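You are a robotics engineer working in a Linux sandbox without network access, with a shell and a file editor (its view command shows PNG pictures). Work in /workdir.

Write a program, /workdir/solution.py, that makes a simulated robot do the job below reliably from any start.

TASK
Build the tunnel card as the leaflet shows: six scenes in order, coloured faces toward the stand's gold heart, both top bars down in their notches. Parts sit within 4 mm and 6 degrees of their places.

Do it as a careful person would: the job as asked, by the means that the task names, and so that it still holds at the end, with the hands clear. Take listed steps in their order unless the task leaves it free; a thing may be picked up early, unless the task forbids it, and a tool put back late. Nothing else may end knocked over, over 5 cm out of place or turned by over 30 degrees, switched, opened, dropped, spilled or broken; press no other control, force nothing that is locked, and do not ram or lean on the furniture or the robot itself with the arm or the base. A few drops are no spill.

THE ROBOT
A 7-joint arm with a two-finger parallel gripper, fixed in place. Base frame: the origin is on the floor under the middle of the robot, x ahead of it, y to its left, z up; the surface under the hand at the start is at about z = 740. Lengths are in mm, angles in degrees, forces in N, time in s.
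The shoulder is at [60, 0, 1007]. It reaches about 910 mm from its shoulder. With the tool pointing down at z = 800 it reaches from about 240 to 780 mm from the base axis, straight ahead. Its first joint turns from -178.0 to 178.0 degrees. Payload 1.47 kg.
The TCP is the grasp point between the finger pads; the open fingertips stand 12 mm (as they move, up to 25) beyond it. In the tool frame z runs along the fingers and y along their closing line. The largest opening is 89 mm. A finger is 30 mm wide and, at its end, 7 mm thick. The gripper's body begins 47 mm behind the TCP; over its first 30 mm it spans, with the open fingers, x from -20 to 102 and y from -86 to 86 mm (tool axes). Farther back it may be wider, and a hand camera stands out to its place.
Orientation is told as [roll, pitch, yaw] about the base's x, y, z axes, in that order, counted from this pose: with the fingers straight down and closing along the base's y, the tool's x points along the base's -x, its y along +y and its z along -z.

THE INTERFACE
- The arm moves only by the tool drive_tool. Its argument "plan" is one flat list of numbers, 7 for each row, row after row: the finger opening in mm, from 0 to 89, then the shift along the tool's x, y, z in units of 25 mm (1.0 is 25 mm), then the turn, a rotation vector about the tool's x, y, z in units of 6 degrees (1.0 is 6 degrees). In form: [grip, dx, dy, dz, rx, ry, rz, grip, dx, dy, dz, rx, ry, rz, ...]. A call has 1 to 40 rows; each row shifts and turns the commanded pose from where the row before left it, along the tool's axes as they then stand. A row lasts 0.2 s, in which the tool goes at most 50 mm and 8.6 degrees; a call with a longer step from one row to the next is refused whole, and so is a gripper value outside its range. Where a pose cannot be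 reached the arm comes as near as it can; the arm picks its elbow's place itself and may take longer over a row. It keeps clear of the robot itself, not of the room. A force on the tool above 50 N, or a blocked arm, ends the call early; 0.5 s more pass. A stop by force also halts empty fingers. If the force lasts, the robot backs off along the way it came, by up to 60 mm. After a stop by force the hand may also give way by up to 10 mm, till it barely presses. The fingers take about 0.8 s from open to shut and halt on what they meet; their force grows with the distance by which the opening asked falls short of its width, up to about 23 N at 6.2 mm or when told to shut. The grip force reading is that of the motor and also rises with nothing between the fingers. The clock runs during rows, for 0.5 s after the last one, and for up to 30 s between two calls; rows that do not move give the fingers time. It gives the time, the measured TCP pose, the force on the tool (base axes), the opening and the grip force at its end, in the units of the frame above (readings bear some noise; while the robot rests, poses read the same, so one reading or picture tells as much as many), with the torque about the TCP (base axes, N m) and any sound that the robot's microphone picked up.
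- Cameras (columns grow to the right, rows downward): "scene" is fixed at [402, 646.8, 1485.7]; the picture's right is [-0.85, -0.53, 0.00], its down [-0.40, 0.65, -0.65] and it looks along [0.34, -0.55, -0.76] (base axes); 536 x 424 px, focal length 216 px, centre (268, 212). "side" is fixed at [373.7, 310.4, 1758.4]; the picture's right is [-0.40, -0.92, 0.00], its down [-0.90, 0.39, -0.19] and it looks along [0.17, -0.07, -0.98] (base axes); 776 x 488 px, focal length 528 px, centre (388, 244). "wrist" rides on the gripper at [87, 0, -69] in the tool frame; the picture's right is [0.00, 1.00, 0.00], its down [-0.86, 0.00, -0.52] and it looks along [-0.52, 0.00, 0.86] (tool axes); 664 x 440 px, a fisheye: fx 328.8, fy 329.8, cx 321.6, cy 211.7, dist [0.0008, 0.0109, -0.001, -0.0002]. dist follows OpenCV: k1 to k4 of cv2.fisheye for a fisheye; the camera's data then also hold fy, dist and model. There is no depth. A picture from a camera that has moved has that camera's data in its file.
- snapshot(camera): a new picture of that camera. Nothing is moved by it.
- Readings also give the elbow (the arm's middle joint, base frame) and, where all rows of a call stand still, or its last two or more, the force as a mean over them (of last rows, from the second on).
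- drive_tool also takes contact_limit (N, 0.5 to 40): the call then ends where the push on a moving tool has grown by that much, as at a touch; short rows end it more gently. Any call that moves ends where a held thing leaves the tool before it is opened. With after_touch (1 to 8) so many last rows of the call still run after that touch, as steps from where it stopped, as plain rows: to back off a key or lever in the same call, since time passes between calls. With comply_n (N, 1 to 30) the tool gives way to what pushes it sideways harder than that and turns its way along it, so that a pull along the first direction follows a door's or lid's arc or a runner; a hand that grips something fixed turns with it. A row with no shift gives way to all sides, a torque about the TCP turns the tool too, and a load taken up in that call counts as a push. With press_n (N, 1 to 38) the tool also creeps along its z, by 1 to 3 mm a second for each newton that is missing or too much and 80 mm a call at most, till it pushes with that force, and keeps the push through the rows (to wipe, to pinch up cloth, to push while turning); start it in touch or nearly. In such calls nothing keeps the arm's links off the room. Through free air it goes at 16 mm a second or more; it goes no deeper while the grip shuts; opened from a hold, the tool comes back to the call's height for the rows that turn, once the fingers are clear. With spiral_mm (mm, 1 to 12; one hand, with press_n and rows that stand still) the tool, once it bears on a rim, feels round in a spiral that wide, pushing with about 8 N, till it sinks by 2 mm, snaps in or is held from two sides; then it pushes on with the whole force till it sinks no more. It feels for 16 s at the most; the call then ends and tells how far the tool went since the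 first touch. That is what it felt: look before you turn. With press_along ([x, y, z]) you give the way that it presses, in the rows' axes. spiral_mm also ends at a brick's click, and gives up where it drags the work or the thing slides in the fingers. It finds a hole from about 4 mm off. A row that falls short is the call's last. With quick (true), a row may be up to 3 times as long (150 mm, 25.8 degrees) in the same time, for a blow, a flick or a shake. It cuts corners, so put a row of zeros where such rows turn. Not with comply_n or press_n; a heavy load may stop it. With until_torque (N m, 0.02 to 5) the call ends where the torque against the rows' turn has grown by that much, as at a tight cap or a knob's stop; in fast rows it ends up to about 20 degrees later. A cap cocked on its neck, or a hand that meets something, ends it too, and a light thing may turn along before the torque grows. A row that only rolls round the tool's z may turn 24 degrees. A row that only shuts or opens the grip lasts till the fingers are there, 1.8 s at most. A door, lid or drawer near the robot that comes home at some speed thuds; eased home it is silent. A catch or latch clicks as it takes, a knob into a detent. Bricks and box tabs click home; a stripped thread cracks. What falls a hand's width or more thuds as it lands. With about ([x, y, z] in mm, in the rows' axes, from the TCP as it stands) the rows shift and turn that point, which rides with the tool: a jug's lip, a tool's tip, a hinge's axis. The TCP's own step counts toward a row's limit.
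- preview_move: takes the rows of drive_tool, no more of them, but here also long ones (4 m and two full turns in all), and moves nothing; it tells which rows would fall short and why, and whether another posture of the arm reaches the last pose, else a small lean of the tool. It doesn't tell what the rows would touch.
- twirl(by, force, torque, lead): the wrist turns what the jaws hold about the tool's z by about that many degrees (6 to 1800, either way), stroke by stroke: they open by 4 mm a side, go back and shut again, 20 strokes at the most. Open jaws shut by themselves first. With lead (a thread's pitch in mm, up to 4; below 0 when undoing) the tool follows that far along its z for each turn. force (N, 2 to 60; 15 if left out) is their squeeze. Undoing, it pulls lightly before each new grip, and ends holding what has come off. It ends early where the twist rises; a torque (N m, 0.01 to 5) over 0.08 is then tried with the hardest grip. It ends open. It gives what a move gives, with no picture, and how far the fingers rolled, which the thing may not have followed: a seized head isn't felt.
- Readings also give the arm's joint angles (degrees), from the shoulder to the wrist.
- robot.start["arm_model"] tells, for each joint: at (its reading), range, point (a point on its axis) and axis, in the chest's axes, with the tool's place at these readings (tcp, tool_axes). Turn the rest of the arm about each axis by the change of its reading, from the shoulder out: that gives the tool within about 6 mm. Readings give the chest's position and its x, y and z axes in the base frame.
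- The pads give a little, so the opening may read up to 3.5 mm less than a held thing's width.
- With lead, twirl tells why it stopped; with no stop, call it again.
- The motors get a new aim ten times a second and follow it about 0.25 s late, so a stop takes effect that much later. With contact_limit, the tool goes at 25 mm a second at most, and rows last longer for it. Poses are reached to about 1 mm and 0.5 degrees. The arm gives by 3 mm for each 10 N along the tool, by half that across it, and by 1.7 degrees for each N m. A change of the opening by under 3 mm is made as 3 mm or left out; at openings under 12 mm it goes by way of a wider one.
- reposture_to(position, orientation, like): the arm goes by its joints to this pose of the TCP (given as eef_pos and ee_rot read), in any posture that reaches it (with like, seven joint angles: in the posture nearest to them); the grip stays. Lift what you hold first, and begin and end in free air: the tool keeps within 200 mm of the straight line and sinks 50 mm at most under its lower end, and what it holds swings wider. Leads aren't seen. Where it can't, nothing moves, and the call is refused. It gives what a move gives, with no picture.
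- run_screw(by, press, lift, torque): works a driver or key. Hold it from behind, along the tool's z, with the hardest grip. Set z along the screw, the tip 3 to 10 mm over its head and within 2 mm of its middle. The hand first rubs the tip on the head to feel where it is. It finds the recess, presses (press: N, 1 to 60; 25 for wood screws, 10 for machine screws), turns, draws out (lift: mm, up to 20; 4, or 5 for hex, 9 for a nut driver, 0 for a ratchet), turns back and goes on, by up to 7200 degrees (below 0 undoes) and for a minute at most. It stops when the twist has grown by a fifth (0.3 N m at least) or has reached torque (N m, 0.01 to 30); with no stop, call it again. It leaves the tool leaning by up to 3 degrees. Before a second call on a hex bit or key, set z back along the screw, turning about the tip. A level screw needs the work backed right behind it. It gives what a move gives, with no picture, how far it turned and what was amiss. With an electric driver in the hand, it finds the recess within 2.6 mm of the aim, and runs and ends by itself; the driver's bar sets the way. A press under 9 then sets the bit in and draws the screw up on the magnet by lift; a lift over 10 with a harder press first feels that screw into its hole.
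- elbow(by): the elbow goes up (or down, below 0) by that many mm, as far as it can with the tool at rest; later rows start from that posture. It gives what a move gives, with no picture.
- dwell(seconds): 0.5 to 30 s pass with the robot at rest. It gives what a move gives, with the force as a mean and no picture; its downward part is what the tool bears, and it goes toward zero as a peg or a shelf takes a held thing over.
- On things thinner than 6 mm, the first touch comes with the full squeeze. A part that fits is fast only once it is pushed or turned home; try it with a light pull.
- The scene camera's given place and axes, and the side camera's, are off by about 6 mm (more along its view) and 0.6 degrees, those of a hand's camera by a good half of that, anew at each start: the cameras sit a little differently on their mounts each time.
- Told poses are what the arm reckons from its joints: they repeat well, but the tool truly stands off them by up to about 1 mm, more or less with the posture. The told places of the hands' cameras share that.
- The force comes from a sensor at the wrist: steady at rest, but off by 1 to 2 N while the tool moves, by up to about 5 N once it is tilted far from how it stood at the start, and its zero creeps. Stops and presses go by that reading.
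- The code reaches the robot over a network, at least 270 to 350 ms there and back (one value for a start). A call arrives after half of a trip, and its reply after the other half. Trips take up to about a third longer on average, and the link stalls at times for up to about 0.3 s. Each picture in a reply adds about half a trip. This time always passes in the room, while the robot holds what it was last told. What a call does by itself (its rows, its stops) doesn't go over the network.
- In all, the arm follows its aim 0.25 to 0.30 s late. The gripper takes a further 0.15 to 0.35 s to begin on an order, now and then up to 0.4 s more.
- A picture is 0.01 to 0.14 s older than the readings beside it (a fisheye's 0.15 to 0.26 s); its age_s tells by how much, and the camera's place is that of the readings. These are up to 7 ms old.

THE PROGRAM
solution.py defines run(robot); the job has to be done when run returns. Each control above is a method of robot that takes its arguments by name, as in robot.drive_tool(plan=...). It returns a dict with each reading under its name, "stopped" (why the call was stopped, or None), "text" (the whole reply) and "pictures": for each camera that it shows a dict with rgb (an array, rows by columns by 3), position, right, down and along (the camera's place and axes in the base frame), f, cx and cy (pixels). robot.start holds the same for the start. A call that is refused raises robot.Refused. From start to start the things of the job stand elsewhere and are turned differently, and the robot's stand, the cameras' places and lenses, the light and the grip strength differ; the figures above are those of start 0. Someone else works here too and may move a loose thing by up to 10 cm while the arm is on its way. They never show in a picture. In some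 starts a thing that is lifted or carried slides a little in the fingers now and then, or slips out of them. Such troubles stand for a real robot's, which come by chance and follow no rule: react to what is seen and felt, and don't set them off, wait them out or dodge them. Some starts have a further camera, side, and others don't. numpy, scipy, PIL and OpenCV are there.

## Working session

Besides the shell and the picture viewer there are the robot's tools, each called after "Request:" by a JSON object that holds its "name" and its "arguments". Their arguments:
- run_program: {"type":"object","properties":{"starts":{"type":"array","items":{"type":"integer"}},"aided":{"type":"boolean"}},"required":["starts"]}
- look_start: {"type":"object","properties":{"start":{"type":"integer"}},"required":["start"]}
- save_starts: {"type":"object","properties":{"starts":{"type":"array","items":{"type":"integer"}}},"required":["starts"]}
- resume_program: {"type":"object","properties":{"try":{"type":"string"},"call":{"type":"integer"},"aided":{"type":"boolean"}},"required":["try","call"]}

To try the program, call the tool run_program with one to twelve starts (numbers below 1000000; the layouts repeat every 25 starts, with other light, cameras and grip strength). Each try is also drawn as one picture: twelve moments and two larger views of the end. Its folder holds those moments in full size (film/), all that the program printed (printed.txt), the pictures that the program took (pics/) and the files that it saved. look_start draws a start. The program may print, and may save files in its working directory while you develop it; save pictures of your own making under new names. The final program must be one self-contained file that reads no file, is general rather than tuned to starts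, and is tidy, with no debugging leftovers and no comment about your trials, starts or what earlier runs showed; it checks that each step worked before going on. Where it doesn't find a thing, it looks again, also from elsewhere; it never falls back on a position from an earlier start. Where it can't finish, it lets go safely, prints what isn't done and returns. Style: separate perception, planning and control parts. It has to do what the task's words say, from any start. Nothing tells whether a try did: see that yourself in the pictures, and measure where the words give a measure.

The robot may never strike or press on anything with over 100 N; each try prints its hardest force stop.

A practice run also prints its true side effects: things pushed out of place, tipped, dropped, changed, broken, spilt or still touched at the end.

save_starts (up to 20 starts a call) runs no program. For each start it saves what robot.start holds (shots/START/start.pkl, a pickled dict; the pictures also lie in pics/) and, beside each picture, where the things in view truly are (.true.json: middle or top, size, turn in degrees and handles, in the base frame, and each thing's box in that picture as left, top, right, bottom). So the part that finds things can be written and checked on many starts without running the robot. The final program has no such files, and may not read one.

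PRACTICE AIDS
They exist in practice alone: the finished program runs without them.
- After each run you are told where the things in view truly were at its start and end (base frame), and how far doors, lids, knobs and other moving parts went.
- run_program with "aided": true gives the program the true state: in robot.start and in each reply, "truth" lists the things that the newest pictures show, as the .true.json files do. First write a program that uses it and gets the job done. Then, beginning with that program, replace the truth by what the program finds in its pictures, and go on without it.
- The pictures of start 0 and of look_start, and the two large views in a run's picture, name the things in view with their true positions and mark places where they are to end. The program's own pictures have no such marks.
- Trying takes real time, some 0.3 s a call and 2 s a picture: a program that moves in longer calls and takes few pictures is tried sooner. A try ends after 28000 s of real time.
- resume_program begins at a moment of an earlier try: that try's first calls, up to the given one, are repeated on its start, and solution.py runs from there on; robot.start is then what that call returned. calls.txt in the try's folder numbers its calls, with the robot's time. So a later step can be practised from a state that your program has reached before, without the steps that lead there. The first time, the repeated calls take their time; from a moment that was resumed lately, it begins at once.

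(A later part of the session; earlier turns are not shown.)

```bash
cd /workdir && cat src/3_perception.py
```

```text
# ======================================================================================
# Perception
# ======================================================================================

# Hues as (log red/green, log blue/green), counted from the board's teal to cancel the light's cast.
HUES = (("teal", 0.02, -0.01), ("grey", 0.39, -0.03), ("timber", 0.60, -0.32), ("timber", 0.74, -0.20),
        ("navy", 0.15, 0.41), ("purple", 0.56, 0.41), ("green", -0.26, -0.25), ("red", 1.15, -0.03),
        ("pink", 0.77, 0.15), ("yellow", 0.40, -0.47))
COLOURS = [name for name, _, _ in HUES] + ["walnut"]      # walnut is timber darker than DARK
DARK = -0.32
TYPICAL_TEAL = np.array([-0.37, 0.03, 4.85], np.float32)

Edges = namedtuple("Edges", "picture points pixels normals missed")
Fit = namedtuple("Fit", "pose hits misses doubt")


class Picture:
    """A picture with its camera, and each pixel's colour class."""

    def __init__(self, shot, mount=np.eye(4), hand=None):
        axes = np.column_stack([shot["right"], shot["down"], shot["along"]])
        self.told = frame(shot["position"], Rotation.from_matrix(axes).as_matrix())
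        self.pose = self.told @ mount
        self.focal = np.array([shot["f"], shot.get("fy", shot["f"])])
        self.centre = np.array([shot["cx"], shot["cy"]])
        self.lens = np.r_[1.0, shot["dist"]] if shot.get("model") == "fisheye" else None
        self.hand = hand or Boxes.spanning()
        self.rgb = np.asarray(shot["rgb"], np.float32)
        self.size = np.array(self.rgb.shape[1::-1])
        logs = np.log(cv2.GaussianBlur(self.rgb, (0, 0), 0.8) + 8)
        tone = np.dstack([logs[..., 0] - logs[..., 1], logs[..., 2] - logs[..., 1], logs.mean(2)])
        teal = (tone[..., 0] < -0.24) & (np.abs(tone[..., 1]) < 0.17)
        tone -= np.median(tone[teal], axis=0) if teal.sum() > 1500 else TYPICAL_TEAL
        self.hue = np.argmin([(tone[..., 0] - a) ** 2 + (tone[..., 1] - b) ** 2 for _, a, b in HUES], axis=0)
        self.brightness = tone[..., 2].copy()
        self.hue[self.mask("timber") & (self.brightness < DARK)] = COLOURS.index("walnut")

    @property
    def eye(self):
        return self.pose[:3, 3]

    def mask(self, *colours):
        return np.array([name in colours for name in COLOURS])[self.hue]

    def _bend(self, angle):
        return angle * np.polynomial.polynomial.polyval(angle ** 2, self.lens)

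    def project(self, points, camera=None):
        camera = self.pose if camera is None else camera
        local = (points - camera[:3, 3]) @ camera[:3, :3]
        if self.lens is None:
            return local[..., :2] / local[..., 2:] * self.focal + self.centre
        radius = norm(local[..., :2], axis=-1, keepdims=True) + 1e-9
        return local[..., :2] / radius * self._bend(np.arctan2(radius, local[..., 2:])) * self.focal + self.centre

    def rays(self, pixels):
        flat = (pixels - self.centre) / self.focal
        if self.lens is None:
            return unit(np.c_[flat, np.ones(len(flat))]) @ self.pose[:3, :3].T
        angles = np.linspace(0, 1.6, 200)
        angle = np.interp(norm(flat, axis=1), self._bend(angles), angles)
        return np.c_[unit(flat) * np.sin(angle)[:, None], np.cos(angle)] @ self.pose[:3, :3].T

    def on_level(self, pixels, height):
        """Where the pixels' rays come down to a height."""
        rays = self.rays(pixels)
        return self.eye + rays * (height - self.eye[2]) / np.minimum(rays[:, 2:], -0.05)

    def holds(self, pixels, border=8):
        inside = ((pixels > border) & (pixels < self.size - border)).all(-1)
        return inside if self.lens is None else inside & (norm((pixels - self.centre) / self.focal, axis=-1) < 1.0)

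    def sees(self, points, screens):
        return self.holds(self.project(points)) & ~(screens + self.hand).crossed(self.eye, points, margin=2.5)

    def share(self, mask, points, screens):
        """How many of the points that are in sight lie on the mask, and how many are in sight."""
        seen = points[self.sees(points, screens)]
        return np.array([sample(mask, self.project(seen)).sum() if len(seen) else 0.0, len(seen)])


def sample(image, pixels):
    grid = pixels.reshape(-1, pixels.shape[-2], 2).astype(np.float32)
    values = cv2.remap(image.astype(np.float32, copy=False), grid, None, cv2.INTER_LINEAR)
    return values.reshape(pixels.shape[:-1] + image.shape[2:])


def pixels_of(mask):
    return np.argwhere(mask)[:, ::-1].astype(float)


def opened(mask, size):
    return cv2.morphologyEx(mask.astype(np.uint8), cv2.MORPH_OPEN, np.ones((size, size), np.uint8)) > 0


# ---- Fine poses, from the outlines of known shapes


def find_steps(picture, colours, pixels, normals, reach, against=None):
    """Finds where the colours end along each normal. Gives the places, which count, and where the colours lack."""
    offsets = np.arange(-reach - 4, reach + 4.1, 0.5)
    lines = pixels[:, None] + offsets[:, None] * normals[:, None]
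    own = sample(picture.mask(*colours), lines)
    other = 1 - own if against is None else sample(picture.mask(*against), lines)
    inside, outside = (own[:, 2:-14] + own[:, 4:-12]) / 2, (other[:, 12:-4] + other[:, 14:-2]) / 2
    if colours == WOOD:
        # Pale wood also ends where darker wood or shade begins.
        brightness = sample(picture.brightness, lines)
        outside = np.maximum(outside, (brightness[:, 3:-13] - brightness[:, 13:-3]).clip(0, 0.4) / 0.4)
    rows = np.arange(len(pixels))
    best = (inside + outside - 0.02 * np.abs(offsets[8:-8])).argmax(1)
    across = normals[:, None, ::-1] * (1, -1)
    profile = np.mean([sample(picture.rgb, lines + side * across) for side in (-1, 0, 1)], axis=0)
    window = profile[rows[:, None], best[:, None] + np.arange(1, 16)]
    contrast = window[:, -1] - window[:, 0]
    blend = ((window - window[:, :1]) * contrast[:, None]).sum(2) / ((contrast ** 2).sum(1)[:, None] + 1e-6)
    place = offsets[best + 8] + 3.5 - 0.5 * (blend.clip(-0.2, 1.2).sum(1) - 0.5)
    found = (inside[rows, best] > 0.7) & (outside[rows, best] > 0.45) & (norm(contrast, axis=1) > 14)
    lacking = own[:, len(offsets) // 2 - 7:len(offsets) // 2 - 2].max(1) < 0.3
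    return pixels + place[:, None] * normals, found, lacking


def find_edges(picture, body, pose, screens, reach):
    """Looks for a body's outline near where this pose puts it."""
    eye = carry(inv(pose), picture.eye)
    points, along = body.edges
    outward = unit(np.cross(along, points - eye))
    one_side, other_side = (body.shape.crossed(eye, points + side * outward, beyond=True) for side in (0.3, -0.3))
    outward[one_side] *= -1
    keep = (one_side != other_side) & ~body.shape.crossed(eye, points + 2.5 * outward, beyond=True)
    keep &= body.shape.crossed(eye, points - 2.5 * outward, beyond=True)
    keep &= picture.sees(carry(pose, points), screens)
    if not keep.any():
        return Edges(picture, np.zeros((0, 3)), np.zeros((0, 2)), np.zeros((0, 2)), 0)
    points = points[keep]
    pixels, ahead, out = (picture.project(carry(pose, points + 0.5 * way)) for way in (0, along[keep], outward[keep]))
    normals = unit(ahead - pixels)[:, ::-1] * (1, -1)
    normals *= np.sign(((out - pixels) * normals).sum(1, keepdims=True))
    against = None if isinstance(body, Plate) else ("grey",) if "teal" in body.colours else ("teal",)
    places, found, lacking = find_steps(picture, body.colours_from(eye), pixels, normals, reach, against)
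    return Edges(picture, points[found], places[found], normals[found], int(lacking.sum()))


def edge_errors(edges, pose, camera=None):
    return ((edges.picture.project(carry(pose, edges.points), camera) - edges.pixels) * edges.normals).sum(1)


def refine(body, guess, pictures, screens, spread, pivot=(0, 0, 0)):
    """Fits a body's outline to the pictures; spread tells how far each freedom may be from the guess."""
    def pose(scaled):
        return guess @ shift(*pivot) @ motion(scaled * spread) @ inv(shift(*pivot))

    def errors(scaled):
        return np.concatenate([[]] + [edge_errors(edges, pose(scaled)) for edges in found])

    state = np.zeros(6)
    for reach, scale in ((12, 3.0), (6, 1.0), (2.5, 0.6), (1.5, 0.6)):
        found = [find_edges(picture, body, pose(state), screens, reach) for picture in pictures]
        result = least_squares(lambda scaled: np.r_[errors(scaled), scaled], state, loss="soft_l1", f_scale=scale)
        state = result.x
    slope = result.jac[:-6] / spread
    doubt = np.sqrt(np.diag(inv(slope.T @ slope + np.diag(1 / np.square(spread)))))
    return Fit(pose(state), int((np.abs(errors(state)) < 1.3).sum()), sum(edges.missed for edges in found), doubt)


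def is_sound(fit, hits=25, doubt=1.0):
    return fit is not None and fit.hits >= hits and fit.misses <= 0.15 * fit.hits and fit.doubt[:3].max() < doubt


def calibrate(scene, pictures):
    """Fits the board, the stand and the hand camera's mount together, and gives the mount."""
    board, stand = scene.board.pose, scene.stand.pose
    spread = np.array([20, 20, 5, 20, 20, 5, 5, 4, 4, 6, 0.4, 0.4, 0.4])

    def unpack(scaled):
        v = scaled * spread
        on_board = board @ motion([v[0], v[1], v[6], 0, 0, v[2]])
        return {scene.board: on_board, scene.fixtures: on_board,
                scene.stand: stand @ motion([v[3], v[4], v[6], 0, 0, v[5]])}, motion(v[7:])

    def errors(scaled):
        poses, mount = unpack(scaled)
        return np.concatenate([edge_errors(edges, poses[body], edges.picture.told @ mount)
                               * (1.0 if body is scene.stand else 0.5) for body, edges in found] + [scaled])

    state = np.zeros(len(spread))
    for reach, scale in ((14, 3.0), (7, 1.0), (3, 0.5), (1.5, 0.5)):
        found = [(body, find_edges(picture, body, pose, scene.things([body]), reach))
                 for picture in pictures for body, pose in unpack(state)[0].items()]
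        state = least_squares(errors, state, loss="soft_l1", f_scale=scale).x
        poses, mount = unpack(state)
        for picture in pictures:
            picture.pose = picture.told @ mount
    scene.set_board(poses[scene.board])
    scene.set_stand(poses[scene.stand])
    return mount


# ---- Rough poses, from coloured areas


def teal_area(pictures):
    """By how much the largest teal area on the table misses the board's size, and its pose."""
    cell, span = 5.0, 1300.0
    grid = np.zeros((int(2 * span / cell),) * 2, np.uint8)
    for picture in pictures:
        points = picture.on_level(pixels_of(opened(picture.mask("teal"), 3)), TABLE_HEIGHT + BOARD_THICKNESS)
        cells = ((points[norm(points[:, :2], axis=1) < span - cell, :2] + span) / cell).astype(int)
        grid[cells[:, 1], cells[:, 0]] = 1
    grid = opened(cv2.morphologyEx(grid, cv2.MORPH_CLOSE, np.ones((3, 3), np.uint8)), 3)
    count, labels, stats, _ = cv2.connectedComponentsWithStats(grid.astype(np.uint8))
    if count < 2 or stats[1:, cv2.CC_STAT_AREA].max() * cell ** 2 < 20000:
        return np.inf, None
    area = pixels_of(labels == 1 + stats[1:, cv2.CC_STAT_AREA].argmax())
    centre, size, heading = cv2.minAreaRect(((area + 0.5) * cell - span).astype(np.float32))
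    pose = shift(*centre, TABLE_HEIGHT + BOARD_THICKNESS) @ turn(z=heading + (90 if size[0] > size[1] else 0))
    return np.abs(np.sort(size) - 2 * BOARD_HALF).max(), pose if pose[:2, 0] @ pose[:2, 3] > 0 else pose @ turn(z=180)


def find_board(pictures):
    """The teal area of one picture or of all, whichever has most nearly the board's size."""
    return min((teal_area(group) for group in [pictures] + [[one] for one in pictures]), key=lambda area: area[0])


Clue = namedtuple("Clue", "picture rays distances")
STRIDE = 3


def gather_clue(picture, body, scene):
    """The rays that nothing but this body explains, and each pixel's distance from where the body may be."""
    def thinned(mask):
        return mask[::STRIDE, ::STRIDE]

    def covered_by(shape, margin):
        return shape.crossed(picture.eye, picture.eye + rays, margin, beyond=True).reshape(grey.shape)

    grey, timber, walnut = (thinned(picture.mask(colour)) for colour in ("grey", "timber", "walnut"))
    bright = thinned(picture.brightness)
    pixels = pixels_of(np.ones_like(grey)) * STRIDE
    rays, board = picture.rays(pixels), scene.board.pose
    blind = covered_by(picture.hand, 3) | ~picture.holds(pixels, 2).reshape(grey.shape)
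    others = [part for part in scene.parts if part is not body and part.pose is not None]
    cards = covered_by(Boxes.joined(part.boxes for part in others if part.is_card), 3)
    wood = covered_by(Boxes.joined([scene.fixtures.boxes] + [part.boxes for part in others if not part.is_card]), 2.5)
    on_board = covered_by(scene.board.boxes, -3)
    near_board = covered_by(Boxes.spanning((TABLE_FRONT + 4, 185, -520, 520, -9, -8)).placed(board), 0)
    if body is scene.stand:
        own, possible = walnut & near_board & ~wood, ~thinned(picture.mask("teal"))
    else:
        stand = covered_by(scene.stand.boxes, 2.5)
        if body.is_card:
            face = thinned(picture.mask(*body.colours))
            back = grey & on_board & ~cards & ~wood & (~stand | (bright > 0)) & ~covered_by(BOARD_LABEL.placed(board), 0)
            own, possible = face | back, face | grey | cards | wood | stand
        else:
            own, possible = timber & near_board & ~wood & (~stand | (bright > -0.2)), timber | cards | walnut & ~stand
    distances = cv2.distanceTransform((~(possible | blind)).astype(np.uint8), cv2.DIST_L2, 3) * STRIDE
    return Clue(picture, rays[opened(own & ~blind, 2).ravel()], distances)


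def densest_spot(clues, scene):
    """The place above the board that most of the clues' rays pass; None if there are too few."""
    grid = np.mgrid[-220:220:15, -520:520:15, 5:140:30].reshape(3, -1).T
    spots, votes = carry(scene.board.pose, grid), np.zeros(len(grid))
    for clue in clues:
        rays, ways = clue.rays[::1 + len(clue.rays) // 300], spots - clue.picture.eye
        off = (ways ** 2).sum(1)[:, None] - (ways @ rays.T) ** 2
        votes += np.sqrt(np.exp(-off / (2 * 45.0 ** 2)).sum(1) * len(clue.rays) / max(len(rays), 1))
    return spots[votes.argmax()] if votes.max() > 6 else None


def mismatch(body, clues, poses, floor):
    """For many poses at once: how badly the body covers its rays and keeps to where it may be."""
    def penalty(distance):
        return (distance / (distance + 5) + np.minimum(distance, 80) / 250).mean(1)

    ends = np.vstack([body.shape.centre - body.shape.half, body.shape.centre + body.shape.half])
    middle, half = (ends.min(0) + ends.max(0)) / 2, np.ptp(ends, axis=0) / 2
    axes, places = poses[:, :3, :3], poses[:, :3, 3]
    points = body.solid_points() @ axes.transpose(0, 2, 1) + places[:, None]
    total = np.maximum(floor - points[..., 2].min(1), 0) / 20
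    for picture, rays, distances in clues:
        if len(rays) > 10:
            ways = rays[::1 + len(rays) // 120] @ axes
            eye = (picture.eye - places)[:, None] @ axes - middle
            i, j = [1, 2, 0], [2, 0, 1]
            a, b = ways[..., i], ways[..., j]
            apart = np.abs(eye[..., i] * b - eye[..., j] * a) - half[i] * np.abs(b) - half[j] * np.abs(a)
            total += penalty(np.maximum((apart / (np.hypot(a, b) + 1e-9)).max(2), 0)) * min(len(rays) / 150, 1)
        pixels = picture.project(points)
        total += penalty(sample(distances, pixels / STRIDE) * norm(points - picture.eye, axis=2) / picture.focal[0])
    return total


def search_pose(body, clues, spot, scene):
    """The best pose near a spot, by a random search that narrows down; the stand stays flat on the board."""
    random = np.random.default_rng(0)
    free = np.ones(6) if isinstance(body, Plate) else np.array([1.0, 1, 0, 0, 0, 1])

    def jittered(poses, distance, angle):
        steps = random.normal(size=(len(poses), 6)) * free * random.uniform(0.2, 1.3, (len(poses), 1))
        moved = poses.copy()
        moved[:, :3, :3] = Rotation.from_rotvec(steps[:, 3:] * angle, degrees=True).as_matrix() @ poses[:, :3, :3]
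        moved[:, :3, 3] += steps[:, :3] * distance
        return moved

    floor = scene.level - BOARD_THICKNESS - 2
    seed = frame(np.r_[spot[:2], spot[2] if free.all() else scene.level])
    poses = jittered(np.tile(seed, (1500, 1, 1)), 30, 150)
    costs = mismatch(body, clues, poses, floor)
    for size, count in zip(np.geomspace(20, 0.7, 36), np.geomspace(150, 4, 36).astype(int)):
        best = costs.argsort()[:count]
        brood = 450 // count
        family = jittered(np.repeat(poses[best], brood, axis=0), size, size)
        family[::brood] = poses[best]
        costs = mismatch(body, clues, family, floor)
        chosen = costs.reshape(count, brood).argmin(1) + np.arange(count) * brood
        poses, costs = family[chosen], costs[chosen]
    return poses[costs.argmin()]


# ---- The things of the job

FLAT_SPREAD = np.array([4, 4, 0.01, 0.001, 0.001, 2.0])
STANDING_SPREAD = np.array([6, 0.5, 4, 3, 2, 0.2])
SEATED_SPREAD = np.array([3, 5, 3, 3, 2, 2.0])
FREE_SPREAD = np.array([6, 6, 6, 5, 5, 5.0])
HELD_SPREAD = np.array([1, 4, 0, 0, 0, 1.0])
HELD_BAR_SPREAD = np.array([0.5, 10, 0.3, 0.1, 0.1, 5.0])
SINKING_SPREAD = np.array([0, 100, 0, 0, 0, 0.0])


def track_stand(scene, pictures, guess):
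    riders = [part.shape.placed(guess @ inv(scene.stand.pose) @ part.pose) for part in scene.parts if part.seated]
    screens = scene.things([scene.stand] + [part for part in scene.parts if part.seated]) + Boxes.joined(riders)
    return refine(scene.stand, guess, pictures, screens, FLAT_SPREAD)


def search_stand(scene, pictures):
    """Fits the stand wherever it is now, facing about as before; None if it isn't seen."""
    clues = [gather_clue(picture, scene.stand, scene) for picture in pictures]
    spot = densest_spot(clues, scene)
    if spot is None:
        return None
    rough = search_pose(scene.stand, clues, spot, scene)
    guesses = [rough @ turn(z=angle) for angle in (0, 90, 180, 270)]
    fits = [track_stand(scene, pictures, track_stand(scene, pictures, guess).pose)
            for guess in guesses if guess[:3, 0] @ scene.stand.pose[:3, 0] > 0]
    return max(fits, key=lambda fit: fit.hits - fit.misses)


def update_stand(scene, pictures):
    """Brings the stand's pose up to date, and tells whether the pictures bear it out."""
    fit = track_stand(scene, pictures, scene.stand.pose)
    if difference(fit.pose, scene.stand.pose)[0] > 2:
        fit = track_stand(scene, pictures, fit.pose)
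    if not is_sound(fit) and fit.misses > 8:
        fit = search_stand(scene, pictures)
    if is_sound(fit, hits=40, doubt=0.4):
        scene.set_stand(fit.pose)
    return is_sound(fit, hits=15, doubt=1.5) and difference(fit.pose, scene.stand.pose)[0] < 2.5


def shows_heart(scene, pictures, pose):
    """Whether the gold heart is where this pose of the stand puts it."""
    points = carry(pose, HEART + np.mgrid[0:1, -2:3, -2:3].reshape(3, -1).T)
    gold, seen = sum((picture.share(picture.mask("yellow"), points, scene.things([scene.stand]))
                      for picture in pictures if carry(inv(pose), picture.eye)[0] < HEART[0] - 40), np.zeros(2))
    return gold > 0.3 * max(seen, 10)


def identify_cards(scene, pictures):
    """Tells by colour which card stands in which slot; a card that isn't seen there is left without a pose."""
    model, slots = scene.cards[0], scene.slots()
    strip = model.solid_points()
    strip = strip[strip[:, 1] > model.half[1] - 12]
    shares = np.zeros((len(scene.cards), len(slots)))
    for (i, card), (j, slot) in product(enumerate(scene.cards), enumerate(slots)):
        screens = Boxes.joined(model.shape.placed(other) for other in slots if other is not slot)
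        hits, seen = sum(picture.share(picture.mask(*card.colours), carry(slot, strip), screens) for picture in pictures)
        shares[i, j] = hits / max(seen, 5)
    for i, j in zip(*linear_sum_assignment(-shares)):
        scene.cards[i].pose = slots[j] if shares[i, j] > 0.25 else None


def fit_standing(scene, part, pictures):
    """Fits a plate that stands on its lower edge near its expected pose."""
    spread = SEATED_SPREAD if part.seated else STANDING_SPREAD
    return refine(part, part.pose, pictures, scene.things([part]), spread, pivot=(0, -part.half[1], 0))


def misplaced(scene, pictures):
    """The parts that the pictures show not to be where they are believed to be."""
    fits = {part: refine(part, part.pose, pictures, scene.things([part]), SEATED_SPREAD)
            for part in scene.parts if part.pose is not None and pictures}
    return [part for part, fit in fits.items() if fit.misses > 20 + 0.5 * fit.hits or difference(fit.pose, part.pose)[0] > 14]


def find_roughly(scene, part, pictures):
    return densest_spot([gather_clue(picture, part, scene) for picture in pictures], scene)


def fit_anyhow(scene, part, pictures):
    """Fits a plate that may lie or lean in any way; None if it isn't seen."""
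    clues = [gather_clue(picture, part, scene) for picture in pictures]
    spot = densest_spot(clues, scene)
    if spot is None:
        return None
    pose, screens = search_pose(part, clues, spot, scene), scene.things([part])
    if part.is_card and face_evidence(part, pose, pictures, screens) < 0:
        pose = pose @ turn(y=180)
    pose = refine(part, pose, pictures, screens, FREE_SPREAD).pose
    pose = max((pose, pose @ turn(z=180)), key=lambda way: notch_evidence(part, way, pictures, screens))
    fit = refine(part, pose, pictures, screens, FREE_SPREAD)
    flat = laid_flat(scene, part, fit.pose)
    if flat is not None:
        lying = refine(part, flat, pictures, screens, FLAT_SPREAD)
        if lying.hits > 0.8 * fit.hits and part.shape.placed(lying.pose).gap(screens) > -1.5:
            return lying
    return fit


def laid_flat(scene, part, pose):
    """The pose lying flat on the board, the rails or the table that is close to this one; None if there is none."""
    normal = pose[:3, 2] * np.sign(pose[2, 2])
    heights = scene.level + part.half[2] + np.array([0, RAIL_HEIGHT, -BOARD_THICKNESS])
    height = heights[np.abs(heights - pose[2, 3]).argmin()]
    if angle_between(normal, Z) > (3 if part.is_card else 12) or abs(height - pose[2, 3]) > 3:
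        return None
    levelling = turn(*unit(np.cross(normal, Z)) * angle_between(normal, Z))
    return shift(*pose[:2, 3], height) @ levelling @ frame(axes=pose[:3, :3])


def face_evidence(card, pose, pictures, screens):
    """Positive if the pictures show the coloured face on the side where this pose has it."""
    points, evidence = carry(pose, card.solid_points()), 0.0
    for picture in pictures:
        coloured, grey = (picture.share(picture.mask(*colours), points, screens)[0]
                          for colours in (card.colours, ("grey",)))
        evidence += (coloured - grey) * unit(carry(inv(pose), picture.eye))[2]
    return evidence


def notch_evidence(part, pose, pictures, screens):
    """Positive if the pictures show gaps where this pose has the notches."""
    evidence = 0.0
    for picture in pictures:
        gaps, left, right = (carry(pose, part.notch_points() + (step, 0, 0)) for step in (0, -11, 11))
        seen = picture.sees(gaps, screens) & picture.sees(left, screens) & picture.sees(right, screens)
        gaps, left, right = (np.log(sample(picture.rgb, picture.project(points)) + 8) for points in (gaps, left, right))
        contrast = np.minimum(norm(gaps - left, axis=1), norm(gaps - right, axis=1)).clip(0, 0.4)
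        evidence += (contrast[seen] - 0.12).sum() * abs(unit(carry(inv(pose), picture.eye))[2])
    return evidence


def fit_held_bar(picture, bar, pose):
    """The pose of a bar held upright, from how wide it shows; small changes are not told from noise."""
    fit = refine(bar, pose, [picture], Boxes.spanning(), HELD_BAR_SPREAD)
    distance, angle = difference(fit.pose, pose)
    return fit.pose if fit.hits >= 20 and (distance > 6 or angle > 4) else pose


def outer_corner(picture, card, pose):
    """The corner of a held card that stands out farthest from the hand, in the card's frame."""
    corners = np.array(list(product((-1, 1), (-1, 1), (0,)))) * card.half
    return corners[picture.project(carry(pose, corners))[:, 1].argmin()]


def find_held_corner(picture, card, pose):
    """The pixel at which a held card, seen edge-on, ends; None if it isn't seen."""
    column, row = picture.project(carry(pose, outer_corner(picture, card, pose))).round().astype(int)
    band = np.zeros(picture.hue.shape, np.uint8)
    band[:, max(column - 14, 0):column + 15] = picture.mask(*card.colours)[:, max(column - 14, 0):column + 15]
    _, labels = cv2.connectedComponents(band)
    stem = labels[max(row + 45, 0):row + 110]
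    if np.count_nonzero(stem) < 60:
        return None
    rim = pixels_of(labels == np.bincount(stem[stem > 0]).argmax())
    top = rim[:, 1].min()
    tip = np.array([[rim[(rim[:, 1] > top) & (rim[:, 1] < top + 6), 0].mean(), top]])
    place, found, _ = find_steps(picture, card.colours, tip, np.array([[0.0, -1.0]]), 1.5)
    return None if top < 5 else place[0] if found[0] else tip[0]


def fit_held(picture, card, pose, pixel, spread, pivot):
    """The likeliest pose of a held card whose outer corner is seen at this pixel."""
    def moved(scaled):
        return pose @ shift(*pivot) @ motion(scaled * spread) @ inv(shift(*pivot))

    def errors(scaled):
        return np.r_[(picture.project(carry(moved(scaled), corner)) - pixel)[1] / 0.4, scaled]

    corner = outer_corner(picture, card, pose)
    return moved(least_squares(errors, np.zeros(6)).x)
```

```bash
cd /workdir && cat src/4_planning.py
```

```text
# ======================================================================================
# Planning
# ======================================================================================

# The tool in the part's frame once it is held, and as the fingers shut; their opening before that,
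# and the width between them after.
Grip = namedtuple("Grip", "in_part at_pick opening width depth")

# How a part is lowered into a place: from which height down to which, how deep the place is,
# and the offsets along and across the part that are tried when it meets the rim.
Fitting = namedtuple("Fitting", "hover stop depth offsets")
GROOVE = Fitting(44, -6, 30, ((0, 0), (2.5, 0), (-2.5, 0), (0, 1.5), (0, -1.5), (5, 0), (-5, 0), (0, 0)))
NOTCHES = Fitting(42, 10, 19, ((0, 0), (2, 0), (-2, 0), (0, 1.3), (0, -1.3), (0, 0)))
SLOT = Fitting(40, -10, RAIL_HEIGHT, ((0, 0), (0, 1.2), (0, -1.2), (0, 2.4), (0, -2.4), (0, 0)))
SURFACE = Fitting(25, -8, np.inf, ((0, 0),))

Place = namedtuple("Place", "pose fitting")
Transfer = namedtuple("Transfer", "grip pick place")

FROM_TOP = frame(axes=np.column_stack([X, Z, -Y]))
RELEASE_PLAY = 11.0
STEEPEST_LEAN = 62.0
REGRIP_COST = 45.0


def tool_at(position, heading, lean=(0, 0)):
    """A tool pose with the camera on the heading's side, its back leaning by these angles toward x and y."""
    return shift(*position) @ turn(-lean[1], lean[0]) @ turn(z=heading + 180) @ TOOL_DOWN


def stance(pose):
    """Position, heading and lean of a tool pose, with the heading that the wrist can turn to."""
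    lean = -unit(pose[:2, 2]) * leaning(pose)
    twist = bearing(pose[:3, 0] @ turn(-lean[1], lean[0])[:3, :3]) - bearing(pose[:3, 3])
    return np.r_[pose[:3, 3], bearing(pose[:3, 3]) + (twist + 180) % 360 - 180, lean]


def leaning(pose):
    return angle_between(pose[:3, 2], -Z)


def twisting(pose):
    return abs(stance(pose)[3] - bearing(pose[:3, 3]))


def backed_off(pose, distance):
    return pose @ shift(z=-distance)


def straightened(part):
    """The pose that a part takes in upright fingers, if it stands almost upright; else its pose as it is."""
    lean = np.degrees(np.arctan2(part.pose[2, 2], part.pose[2, 1]))
    if abs(lean) > 5 or part.pose[2, 1] < 0.9:
        return part.pose
    return part.pose @ shift(y=-part.half[1]) @ turn(x=lean) @ shift(y=part.half[1])


def pinch(part, edge, along, slant, depth, side, pitch, play):
    """A grip on both faces, entering over an edge; with a pitch, one finger scoops under that edge."""
    thickness, tip = 2 * part.half[2], fingertip(2 * part.half[2])
    entry = turn(z=90 * edge) @ shift(along, part.half[(edge + 1) % 2]) @ turn(z=slant) @ FROM_TOP
    opening = depth * np.tan(np.radians(abs(pitch))) + thickness / np.cos(np.radians(pitch)) + 2 * play
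    at_pick = entry @ shift(z=depth / 2) @ turn(x=pitch) @ shift(z=depth / 2 - tip)
    return Grip(entry @ shift(z=depth - tip) @ turn(z=side), at_pick @ turn(z=side), max(opening, 13), thickness, depth)


def clasp(bar, face, along, roll, side, play):
    """A grip on the long edges of a bar that lies on its face."""
    width, depth = 2 * bar.half[1], 2 * bar.half[2] - 1.2
    entry = shift(along) @ turn(x=face) @ shift(z=depth - bar.half[2])
    back = shift(z=-fingertip(width)) @ turn(z=side)
    return Grip(entry @ back, entry @ turn(x=roll) @ back, width + 2 * play, width, depth)


def grip_options(part, pose):
    """Every grip worth a thought for a part in this pose, as its cost and a function that makes it."""
    depths = (34, 30, 26, 22, 14, 9) if part.is_card else (22, 16, 11)
    for edge, slant, pitch in product(range(4), (0, -15, 15, -30, 30, -37, 37, -45, 45), range(-45, 46, 15)):
        lean = leaning(pose @ pinch(part, edge, 0, slant, 10, 0, pitch, 0).at_pick)
        # An upright part is held by its slot, and would not turn into scooping fingers.
        if lean > STEEPEST_LEAN or (pitch and abs(pose[2, 2]) < 0.15):
            continue
        length, inward = part.half[edge % 2], np.sin(np.radians(slant))
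        for share, depth, side, (play, tight) in product(
                (0, -0.2, 0.2, -0.36, 0.36, -0.6, 0.6, -0.85, 0.85, -1, 1), depths, (0, 180),
                ((9, 0), (5.5, 8)) if pitch == 0 else ((3.5, 0), (2, 8))):
            middle = abs(share * length + 0.7 * depth * inward)
            if middle < length - 4 and (pitch == 0 or depth <= 22):
                cost = depths[0] - depth + 0.8 * abs(pitch) + 0.5 * middle + 0.1 * (abs(slant) + lean) + tight
                yield cost, partial(pinch, part, edge, share * length, slant, depth, side, pitch, play)
    if not part.is_card:
        for face, along, roll, side, (play, tight) in product(
                (0, 180), (0, -22, 22, -44, 44), (0, -10, 10), (0, 180), ((7, 0), (3, 8))):
            # Fingers that close on a slope would rise over the bar's lower edge.
            if abs((pose @ turn(x=face + roll))[2, 1]) < 0.2:
                yield 0.15 * abs(along) + 0.5 * abs(roll) + tight, partial(clasp, part, face, along, roll, side, play)


def is_scoop(grip):
    return difference(grip.in_part, grip.at_pick)[1] > 1


def is_clasp(grip):
    return grip.width == BAR_SIZE[1]


def suits_seat(grip):
    """Whether a grip is deep, square and from the top, so that the part can go straight to its seat."""
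    return grip.depth >= 22 and not is_scoop(grip) and grip.in_part[1, 2] < -0.6


class Kinematics:
    """The arm's chain of joints."""

    def __init__(self, start):
        model, chest = start["arm_model"], frame(start["chest position"], np.transpose(start["chest axes"]))
        self.points, self.axes = carry(chest, model["point"]), unit(np.array(model["axis"]) @ chest[:3, :3].T)
        self.angles = np.array(model["at"])
        self.tool = chest @ frame(model["tcp"], np.transpose(model["tool_axes"]))

    def tool_pose(self, angles):
        pose = np.eye(4)
        for point, axis, angle in zip(self.points, self.axes, angles - self.angles):
            pose = pose @ shift(*point) @ turn(*axis * angle) @ shift(*-point)
        return pose @ self.tool

    def elbow_up(self, pose):
        """The joint angles for a tool pose with no twist in the upper arm."""
        def errors(six):
            error = inv(pose) @ self.tool_pose(np.insert(six, 2, 0))
            return np.r_[error[:3, 3], 5 * rotation_vector(error[:3, :3])]

        side = bearing(pose[:3, 3])
        return np.insert(least_squares(errors, [side, 0, 110, 0, 70, side - stance(pose)[3]]).x, 2, 0)


class Planner:
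    """Finds views and routes that are in reach and clear of the scene."""

    def __init__(self, scene, kinematics):
        self.scene = scene
        self.shoulder, elbow, wrist = kinematics.points[[1, 3, 5]]
        self.arm_length = norm(elbow - self.shoulder) + norm(wrist - elbow)
        hand = carry(inv(kinematics.tool), wrist)
        self.hand_length, self.wrist_offset = -hand[2], norm(hand[:2])

    def in_reach(self, *poses):
        for pose in poses:
            way = backed_off(pose, self.hand_length)[:3, 3] - self.shoulder
            stretch = np.hypot(way @ pose[:3, 2], norm(way @ pose[:3, :2]) - self.wrist_offset)
            if stretch > self.arm_length - 5 or norm(way[:2]) < 230 or twisting(pose) > 160:
                return False
        return True

    def above_all(self, pose, load, gap):
        """The pose, raised as far as needed for the load to pass over everything."""
        return raised(pose, max(0, self.scene.things().heights()[1] + gap - load.placed(pose).heights()[0]))

    def route(self, start, goal, load):
        """Poses from above the start to above the goal, with as much headroom as the reach allows."""
        level = [tool_at(v[:3], v[3], v[4:]) for v in np.linspace(stance(start), stance(goal), 6)]
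        for gap in (30, 22, 15):
            poses = [self.above_all(pose, load, gap) for pose in level]
            if self.in_reach(*poses):
                break
        return poses

    def viewpoint(self, spot, heading, lean, distance, load):
        """A pose that points the hand at a spot, leaning as asked or as the reach requires; None if there is none."""
        inward, obstacles = unit((self.shoulder - spot)[:2]), self.scene.obstacles()
        for extra, farther in product(sorted(range(-42, 49, 6), key=abs), (0, 30, 60)):
            pose = backed_off(tool_at(spot, heading, lean + extra * inward), distance + farther)
            way_in = interpolate(self.above_all(pose, load, 15), pose, 40, 90)
            if self.in_reach(self.above_all(pose, load, 15), pose) \
                    and min(load.placed(step).gap(obstacles) for step in way_in) >= 15:
                return pose
        return None


def seats(scene, part):
    """Its places in the stand; a bar fits either way round."""
    seat = scene.stand.pose @ part.seat
    return [Place(seat, GROOVE)] if part.is_card else [Place(seat @ turn(y=way), NOTCHES) for way in (0, 180)]


def regrips_needed(pose):
    """How often a plate in this pose has to be put down and taken anew before it can go to its seat."""
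    return round(angle_between(pose[:3, 1], Z) / 90) if abs(pose[2, 2]) < 0.2 else 2.5


def rests(scene, part, clasped):
    """Free places to put a part down, in order to take it anew."""
    board = scene.board.pose
    if part.is_card:
        places = [Place(board @ shift(x, y, part.half[(quarters + 1) % 2]) @ turn(z=way) @ FACING_FRONT
                        @ turn(z=90 * quarters), SLOT)
                  for quarters, way, x, y in product(range(4), (0, 180), RACK_SLOTS, RACKS)]
    elif clasped:
        places = [Place(board @ shift(RACK_SLOTS[1], y, RAIL_HEIGHT + part.half[2]) @ turn(z=90) @ turn(y=way), SURFACE)
                  for way, y in product((0, 180), RACKS)]
    else:
        # A bar held upside down is put down aslant, so that it comes to lie on its face.
        upsets = (np.eye(4), turn(z=180) @ turn(x=35), turn(z=180) @ turn(x=-35))
        places = [Place(part.standing(board @ shift(-90, y) @ turn(z=way)) @ upset, SURFACE)
                  for upset, way, y in product(upsets, (0, 180), (-290, -225, 225, 290))]
    others = scene.things([part, scene.fixtures])
    return [place for place in places if part.shape.placed(place.pose).gap(others) > 12]


class TransferPlanner:
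    """Finds grips and places that bring one part into its seat, or nearer to that."""

    def __init__(self, planner, part, ignoring=(), away_from=None):
        """With away_from, the part is only to be put out of the way of that other one."""
        self.planner, self.part, scene = planner, part, planner.scene
        self.obstacles = scene.obstacles([part, *ignoring])
        self.seats = seats(scene, part) if away_from is None else []
        self.rests = {clasped: [place for place in rests(scene, part, clasped)
                                if away_from is None or norm((place.pose - away_from.pose)[:2, 3]) > 200]
                      for clasped in (False, True)}

    def can_let_go(self, grip, place, start):
        goal = place.pose @ grip.in_part
        lowest, hand = raised(goal, max(place.fitting.stop, 0)), hand_shape(grip.width + RELEASE_PLAY)
        return (self.planner.in_reach(lowest) and hand.placed(lowest).gap(self.obstacles) > 0
                and self.planner.in_reach(*self.planner.route(start, goal, hand + self.part.shape.placed(inv(grip.in_part)))))

    def best_place(self, grip, start, origin=None):
        """The best place for the part in this grip, as (cost, place); without an origin, only rests count."""
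        options = [(0, place) for place in self.seats if origin is not None and suits_seat(grip)]
        for place in self.rests[is_clasp(grip)]:
            regrips = regrips_needed(place.pose)
            cost = REGRIP_COST * (1 + regrips) + (5 if place.pose[:2, 2] @ place.pose[:2, 3] > 1 else 0)
            if origin is not None and regrips >= regrips_needed(origin):
                cost += np.inf if norm((place.pose - origin)[:3, 3]) < 25 else 2 * REGRIP_COST
            options.append((cost, place))
        options = [(cost + 0.02 * norm((place.pose - start)[:2, 3]) + 0.03 * twisting(place.pose @ grip.in_part), place)
                   for cost, place in options if cost < np.inf and leaning(place.pose @ grip.in_part) <= 50]
        return next((option for option in sorted(options, key=lambda option: option[0])
                     if self.can_let_go(grip, option[1], start)), None)

    def room_to_pick(self, pose, grip):
        """The hand's clearance on its way to a grip and up again; negative if that is barred or out of reach."""
        planner, pick, hand = self.planner, pose @ grip.at_pick, hand_shape(grip.opening)
        before = backed_off(pick, grip.depth + 12)
        if leaning(pick) > STEEPEST_LEAN or (hand + between_fingers(grip.opening)).placed(pick).gap(self.obstacles) < 0:
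            return -1
        entry, part = planner.above_all(before, hand, 15), self.part.shape.placed(pose)
        way_in = [pick, backed_off(pick, grip.depth / 2), before] + interpolate(before, entry, 30, 90)
        way_out = interpolate(pick, planner.above_all(pick, hand, 0), 30, 90)
        if not planner.in_reach(pick, before, entry) or any(hand.placed(step).gap(part) < 1.5 for step in way_in):
            return -1
        return min(hand.placed(step).gap(self.obstacles) for step in way_in + way_out)

    def transfers(self, pose):
        """The transfers from this pose, the best first; each is worked out only when it may be the next."""
        queue = [(cost, order, how) for order, (cost, how) in enumerate(grip_options(self.part, pose))]
        heapq.heapify(queue)
        while queue:
            cost, order, item = heapq.heappop(queue)
            if isinstance(item, Transfer):
                yield item
            elif not isinstance(item, Grip):
                grip = item()
                heapq.heappush(queue, (cost + (0 if suits_seat(grip) else REGRIP_COST), order, grip))
            else:
                pick, room = pose @ item.at_pick, self.room_to_pick(pose, item)
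                best = self.best_place(item, pick, pose) if room > 0 else None
                if best is not None:
                    cost += best[0] - (0 if suits_seat(item) else REGRIP_COST) + 0.03 * twisting(pick) + 4 * max(0, 4 - room)
                    heapq.heappush(queue, (cost, order, Transfer(item, pick, best[1])))


def unhooking(scene, part):
    """The shift that frees a fallen card whose corner pokes through another card, or the other way round."""
    def room(way):
        moved = part.shape.placed(shift(*way) @ part.pose)
        return sum(min(moved.gap(body.boxes), 3) for body in cards + [scene.fixtures, scene.stand])

    cards, way = [card for card in scene.cards if card is not part and card.pose is not None], np.zeros(3)
    if part.is_card and any(part.boxes.gap(card.boxes) < -3 for card in cards):
        steps = [5 * unit(np.array(step, float)) for step in product((0, -1, 1), (0, -1, 1), (0, 1))]
        for _ in range(12):
            way = max((way + step for step in steps), key=room)
    return way


def find_blocker(planner, part):
    """A waiting part that keeps the hand from this one; None if no such part is to blame."""
    near = [other for other in planner.scene.parts if other is not part and other.pose is not None
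            and not other.seated and norm((other.pose - part.pose)[:2, 3]) < 250]
    transfer = next(TransferPlanner(planner, part, near).transfers(part.pose), None) if near else None
    if transfer is None:
        return None
    return next((other for other in near if TransferPlanner(planner, part, set(near) - {other})
                 .room_to_pick(part.pose, transfer.grip) <= 0), None)


def sliding_way(planner, part):
    """Shifts that take a fallen part round the things: a card till it juts over the table's edge, a bar into the open."""
    scene, cell = planner.scene, 15.0
    board = scene.board.pose
    start = carry(inv(board), part.pose[:3, 3])
    on_board = (np.abs(start[:2]) < BOARD_HALF).all()
    lying = shift(*part.pose[:2, 3], scene.level + (4 if on_board else -5)) @ turn(z=bearing(part.pose[:3, 0]))
    others = scene.things([part]) if on_board else scene.things([part]) + scene.board.boxes
    front = (-BOARD_HALF[0] if on_board else TABLE_FRONT) + 10
    limits = BOARD_HALF - 10 if on_board else BOARD_HALF + 200

    def shifted(node):
        return board[:3, :3] @ (max(start[0] + cell * node[0], front) - start[0], cell * node[1], 0)

    def is_goal(node, room):
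        if not part.is_card:
            return room >= 20
        rim = part.pose[:3, 3] + shifted(node) - 50 * board[:3, 0]
        return start[0] + cell * node[0] <= front and room > 2 and planner.in_reach(
            backed_off(tool_at(rim, bearing(rim) + 90, -50 * board[:2, 0]), 60))

    queue, done = [(0.0, [(0, 0)])], set()
    while queue:
        cost, nodes = heapq.heappop(queue)
        node = nodes[-1]
        if node in done:
            continue
        done.add(node)
        room = part.shape.placed(shift(*shifted(node)) @ lying).gap(others)
        if norm(shifted(node)) > 12 and is_goal(node, room):
            return [shifted(node) for node in nodes]
        for step in product((-1, 0, 1), repeat=2):
            ahead = (node[0] + step[0], node[1] + step[1])
            x, y = start[:2] + cell * np.array(ahead)
            if front - cell < x < max(limits[0], start[0] + 1) and abs(y) < max(limits[1], abs(start[1]) + 1):
                heapq.heappush(queue, (cost + norm(step) * (1 + 0.3 * max(0, 8 - room)), nodes + [ahead]))
    return []


def touch_points(part, way):
    """Where fingertips can slide a fallen part this way: just behind it, or pressed on it. With cost and depth."""
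    w, h, top = part.half * (1, 1, np.sign(part.pose[2, 2]))
    for angle, gap in product((0, -14, 14), (10, 20)):
        back = (-carry(turn(z=angle), unit(way)) @ part.pose[:3, :3])[:2]
        rim = 1 / np.abs(back / (w, h)).max()
        yield carry(part.pose, (*back * (rim + gap), top)), 0.5 * (gap + abs(angle)), 3.0
    for spot in [*product(np.linspace(-0.8, 0.8, 5) * w, (10 - h, h - 10)), (7 - w, 0), (w - 7, 0)]:
        point = carry(part.pose, (*spot, top))
        yield point, 50 + 0.3 * norm(np.cross(point - part.pose[:3, 3], unit(way))), -4.0


def drags(planner, part):
    """Ways to slide a fallen part with the shut fingertips, as lists of tool poses, the best first."""
    def is_free(pose):
        return planner.in_reach(pose) and hand.placed(raised(pose, 1)).gap(obstacles) > 1

    scene, hand, way = planner.scene, hand_shape(0), sliding_way(planner, part)[:16]
    if not way:
        return
    obstacles, options = scene.obstacles([part]), []
    tips = [(x, y, fingertip(0)) for x in (-16, 16) for y in (-6.5, 6.5)]
    leans = [(0, 0)] + [size * turn(z=angle)[:2, 0] for size in (20, 35, 48) for angle in range(0, 360, 45)]
    for (point, cost, depth), lean, heading in product(touch_points(part, way[:6][-1]), leans, range(-90, 180, 45)):
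        ends = carry(tool_at((0, 0, 0), heading, lean), tips)
        press = tool_at(point - ends[ends[:, 2] < ends[:, 2].min() + 1.5].mean(0), heading, lean)
        overhang = 20 - BOARD_HALF[0] - carry(inv(scene.board.pose), point + way[-1])[0]
        options.append((cost + norm(lean) + 0.1 * twisting(press) + 10 * max(0, overhang), depth, press))
    for least in (len(way), min(5, len(way)), 2):
        for _, depth, press in sorted(options, key=lambda option: option[0]):
            above = planner.above_all(press, hand, 15)
            if hand.placed(raised(press, -depth)).gap(part.boxes) > 1.5 and all(map(is_free, interpolate(press, above, 30, 90))):
                poses = list(takewhile(is_free, (shift(*step) @ press for step in way)))
                if len(poses) >= least:
                    yield poses
```

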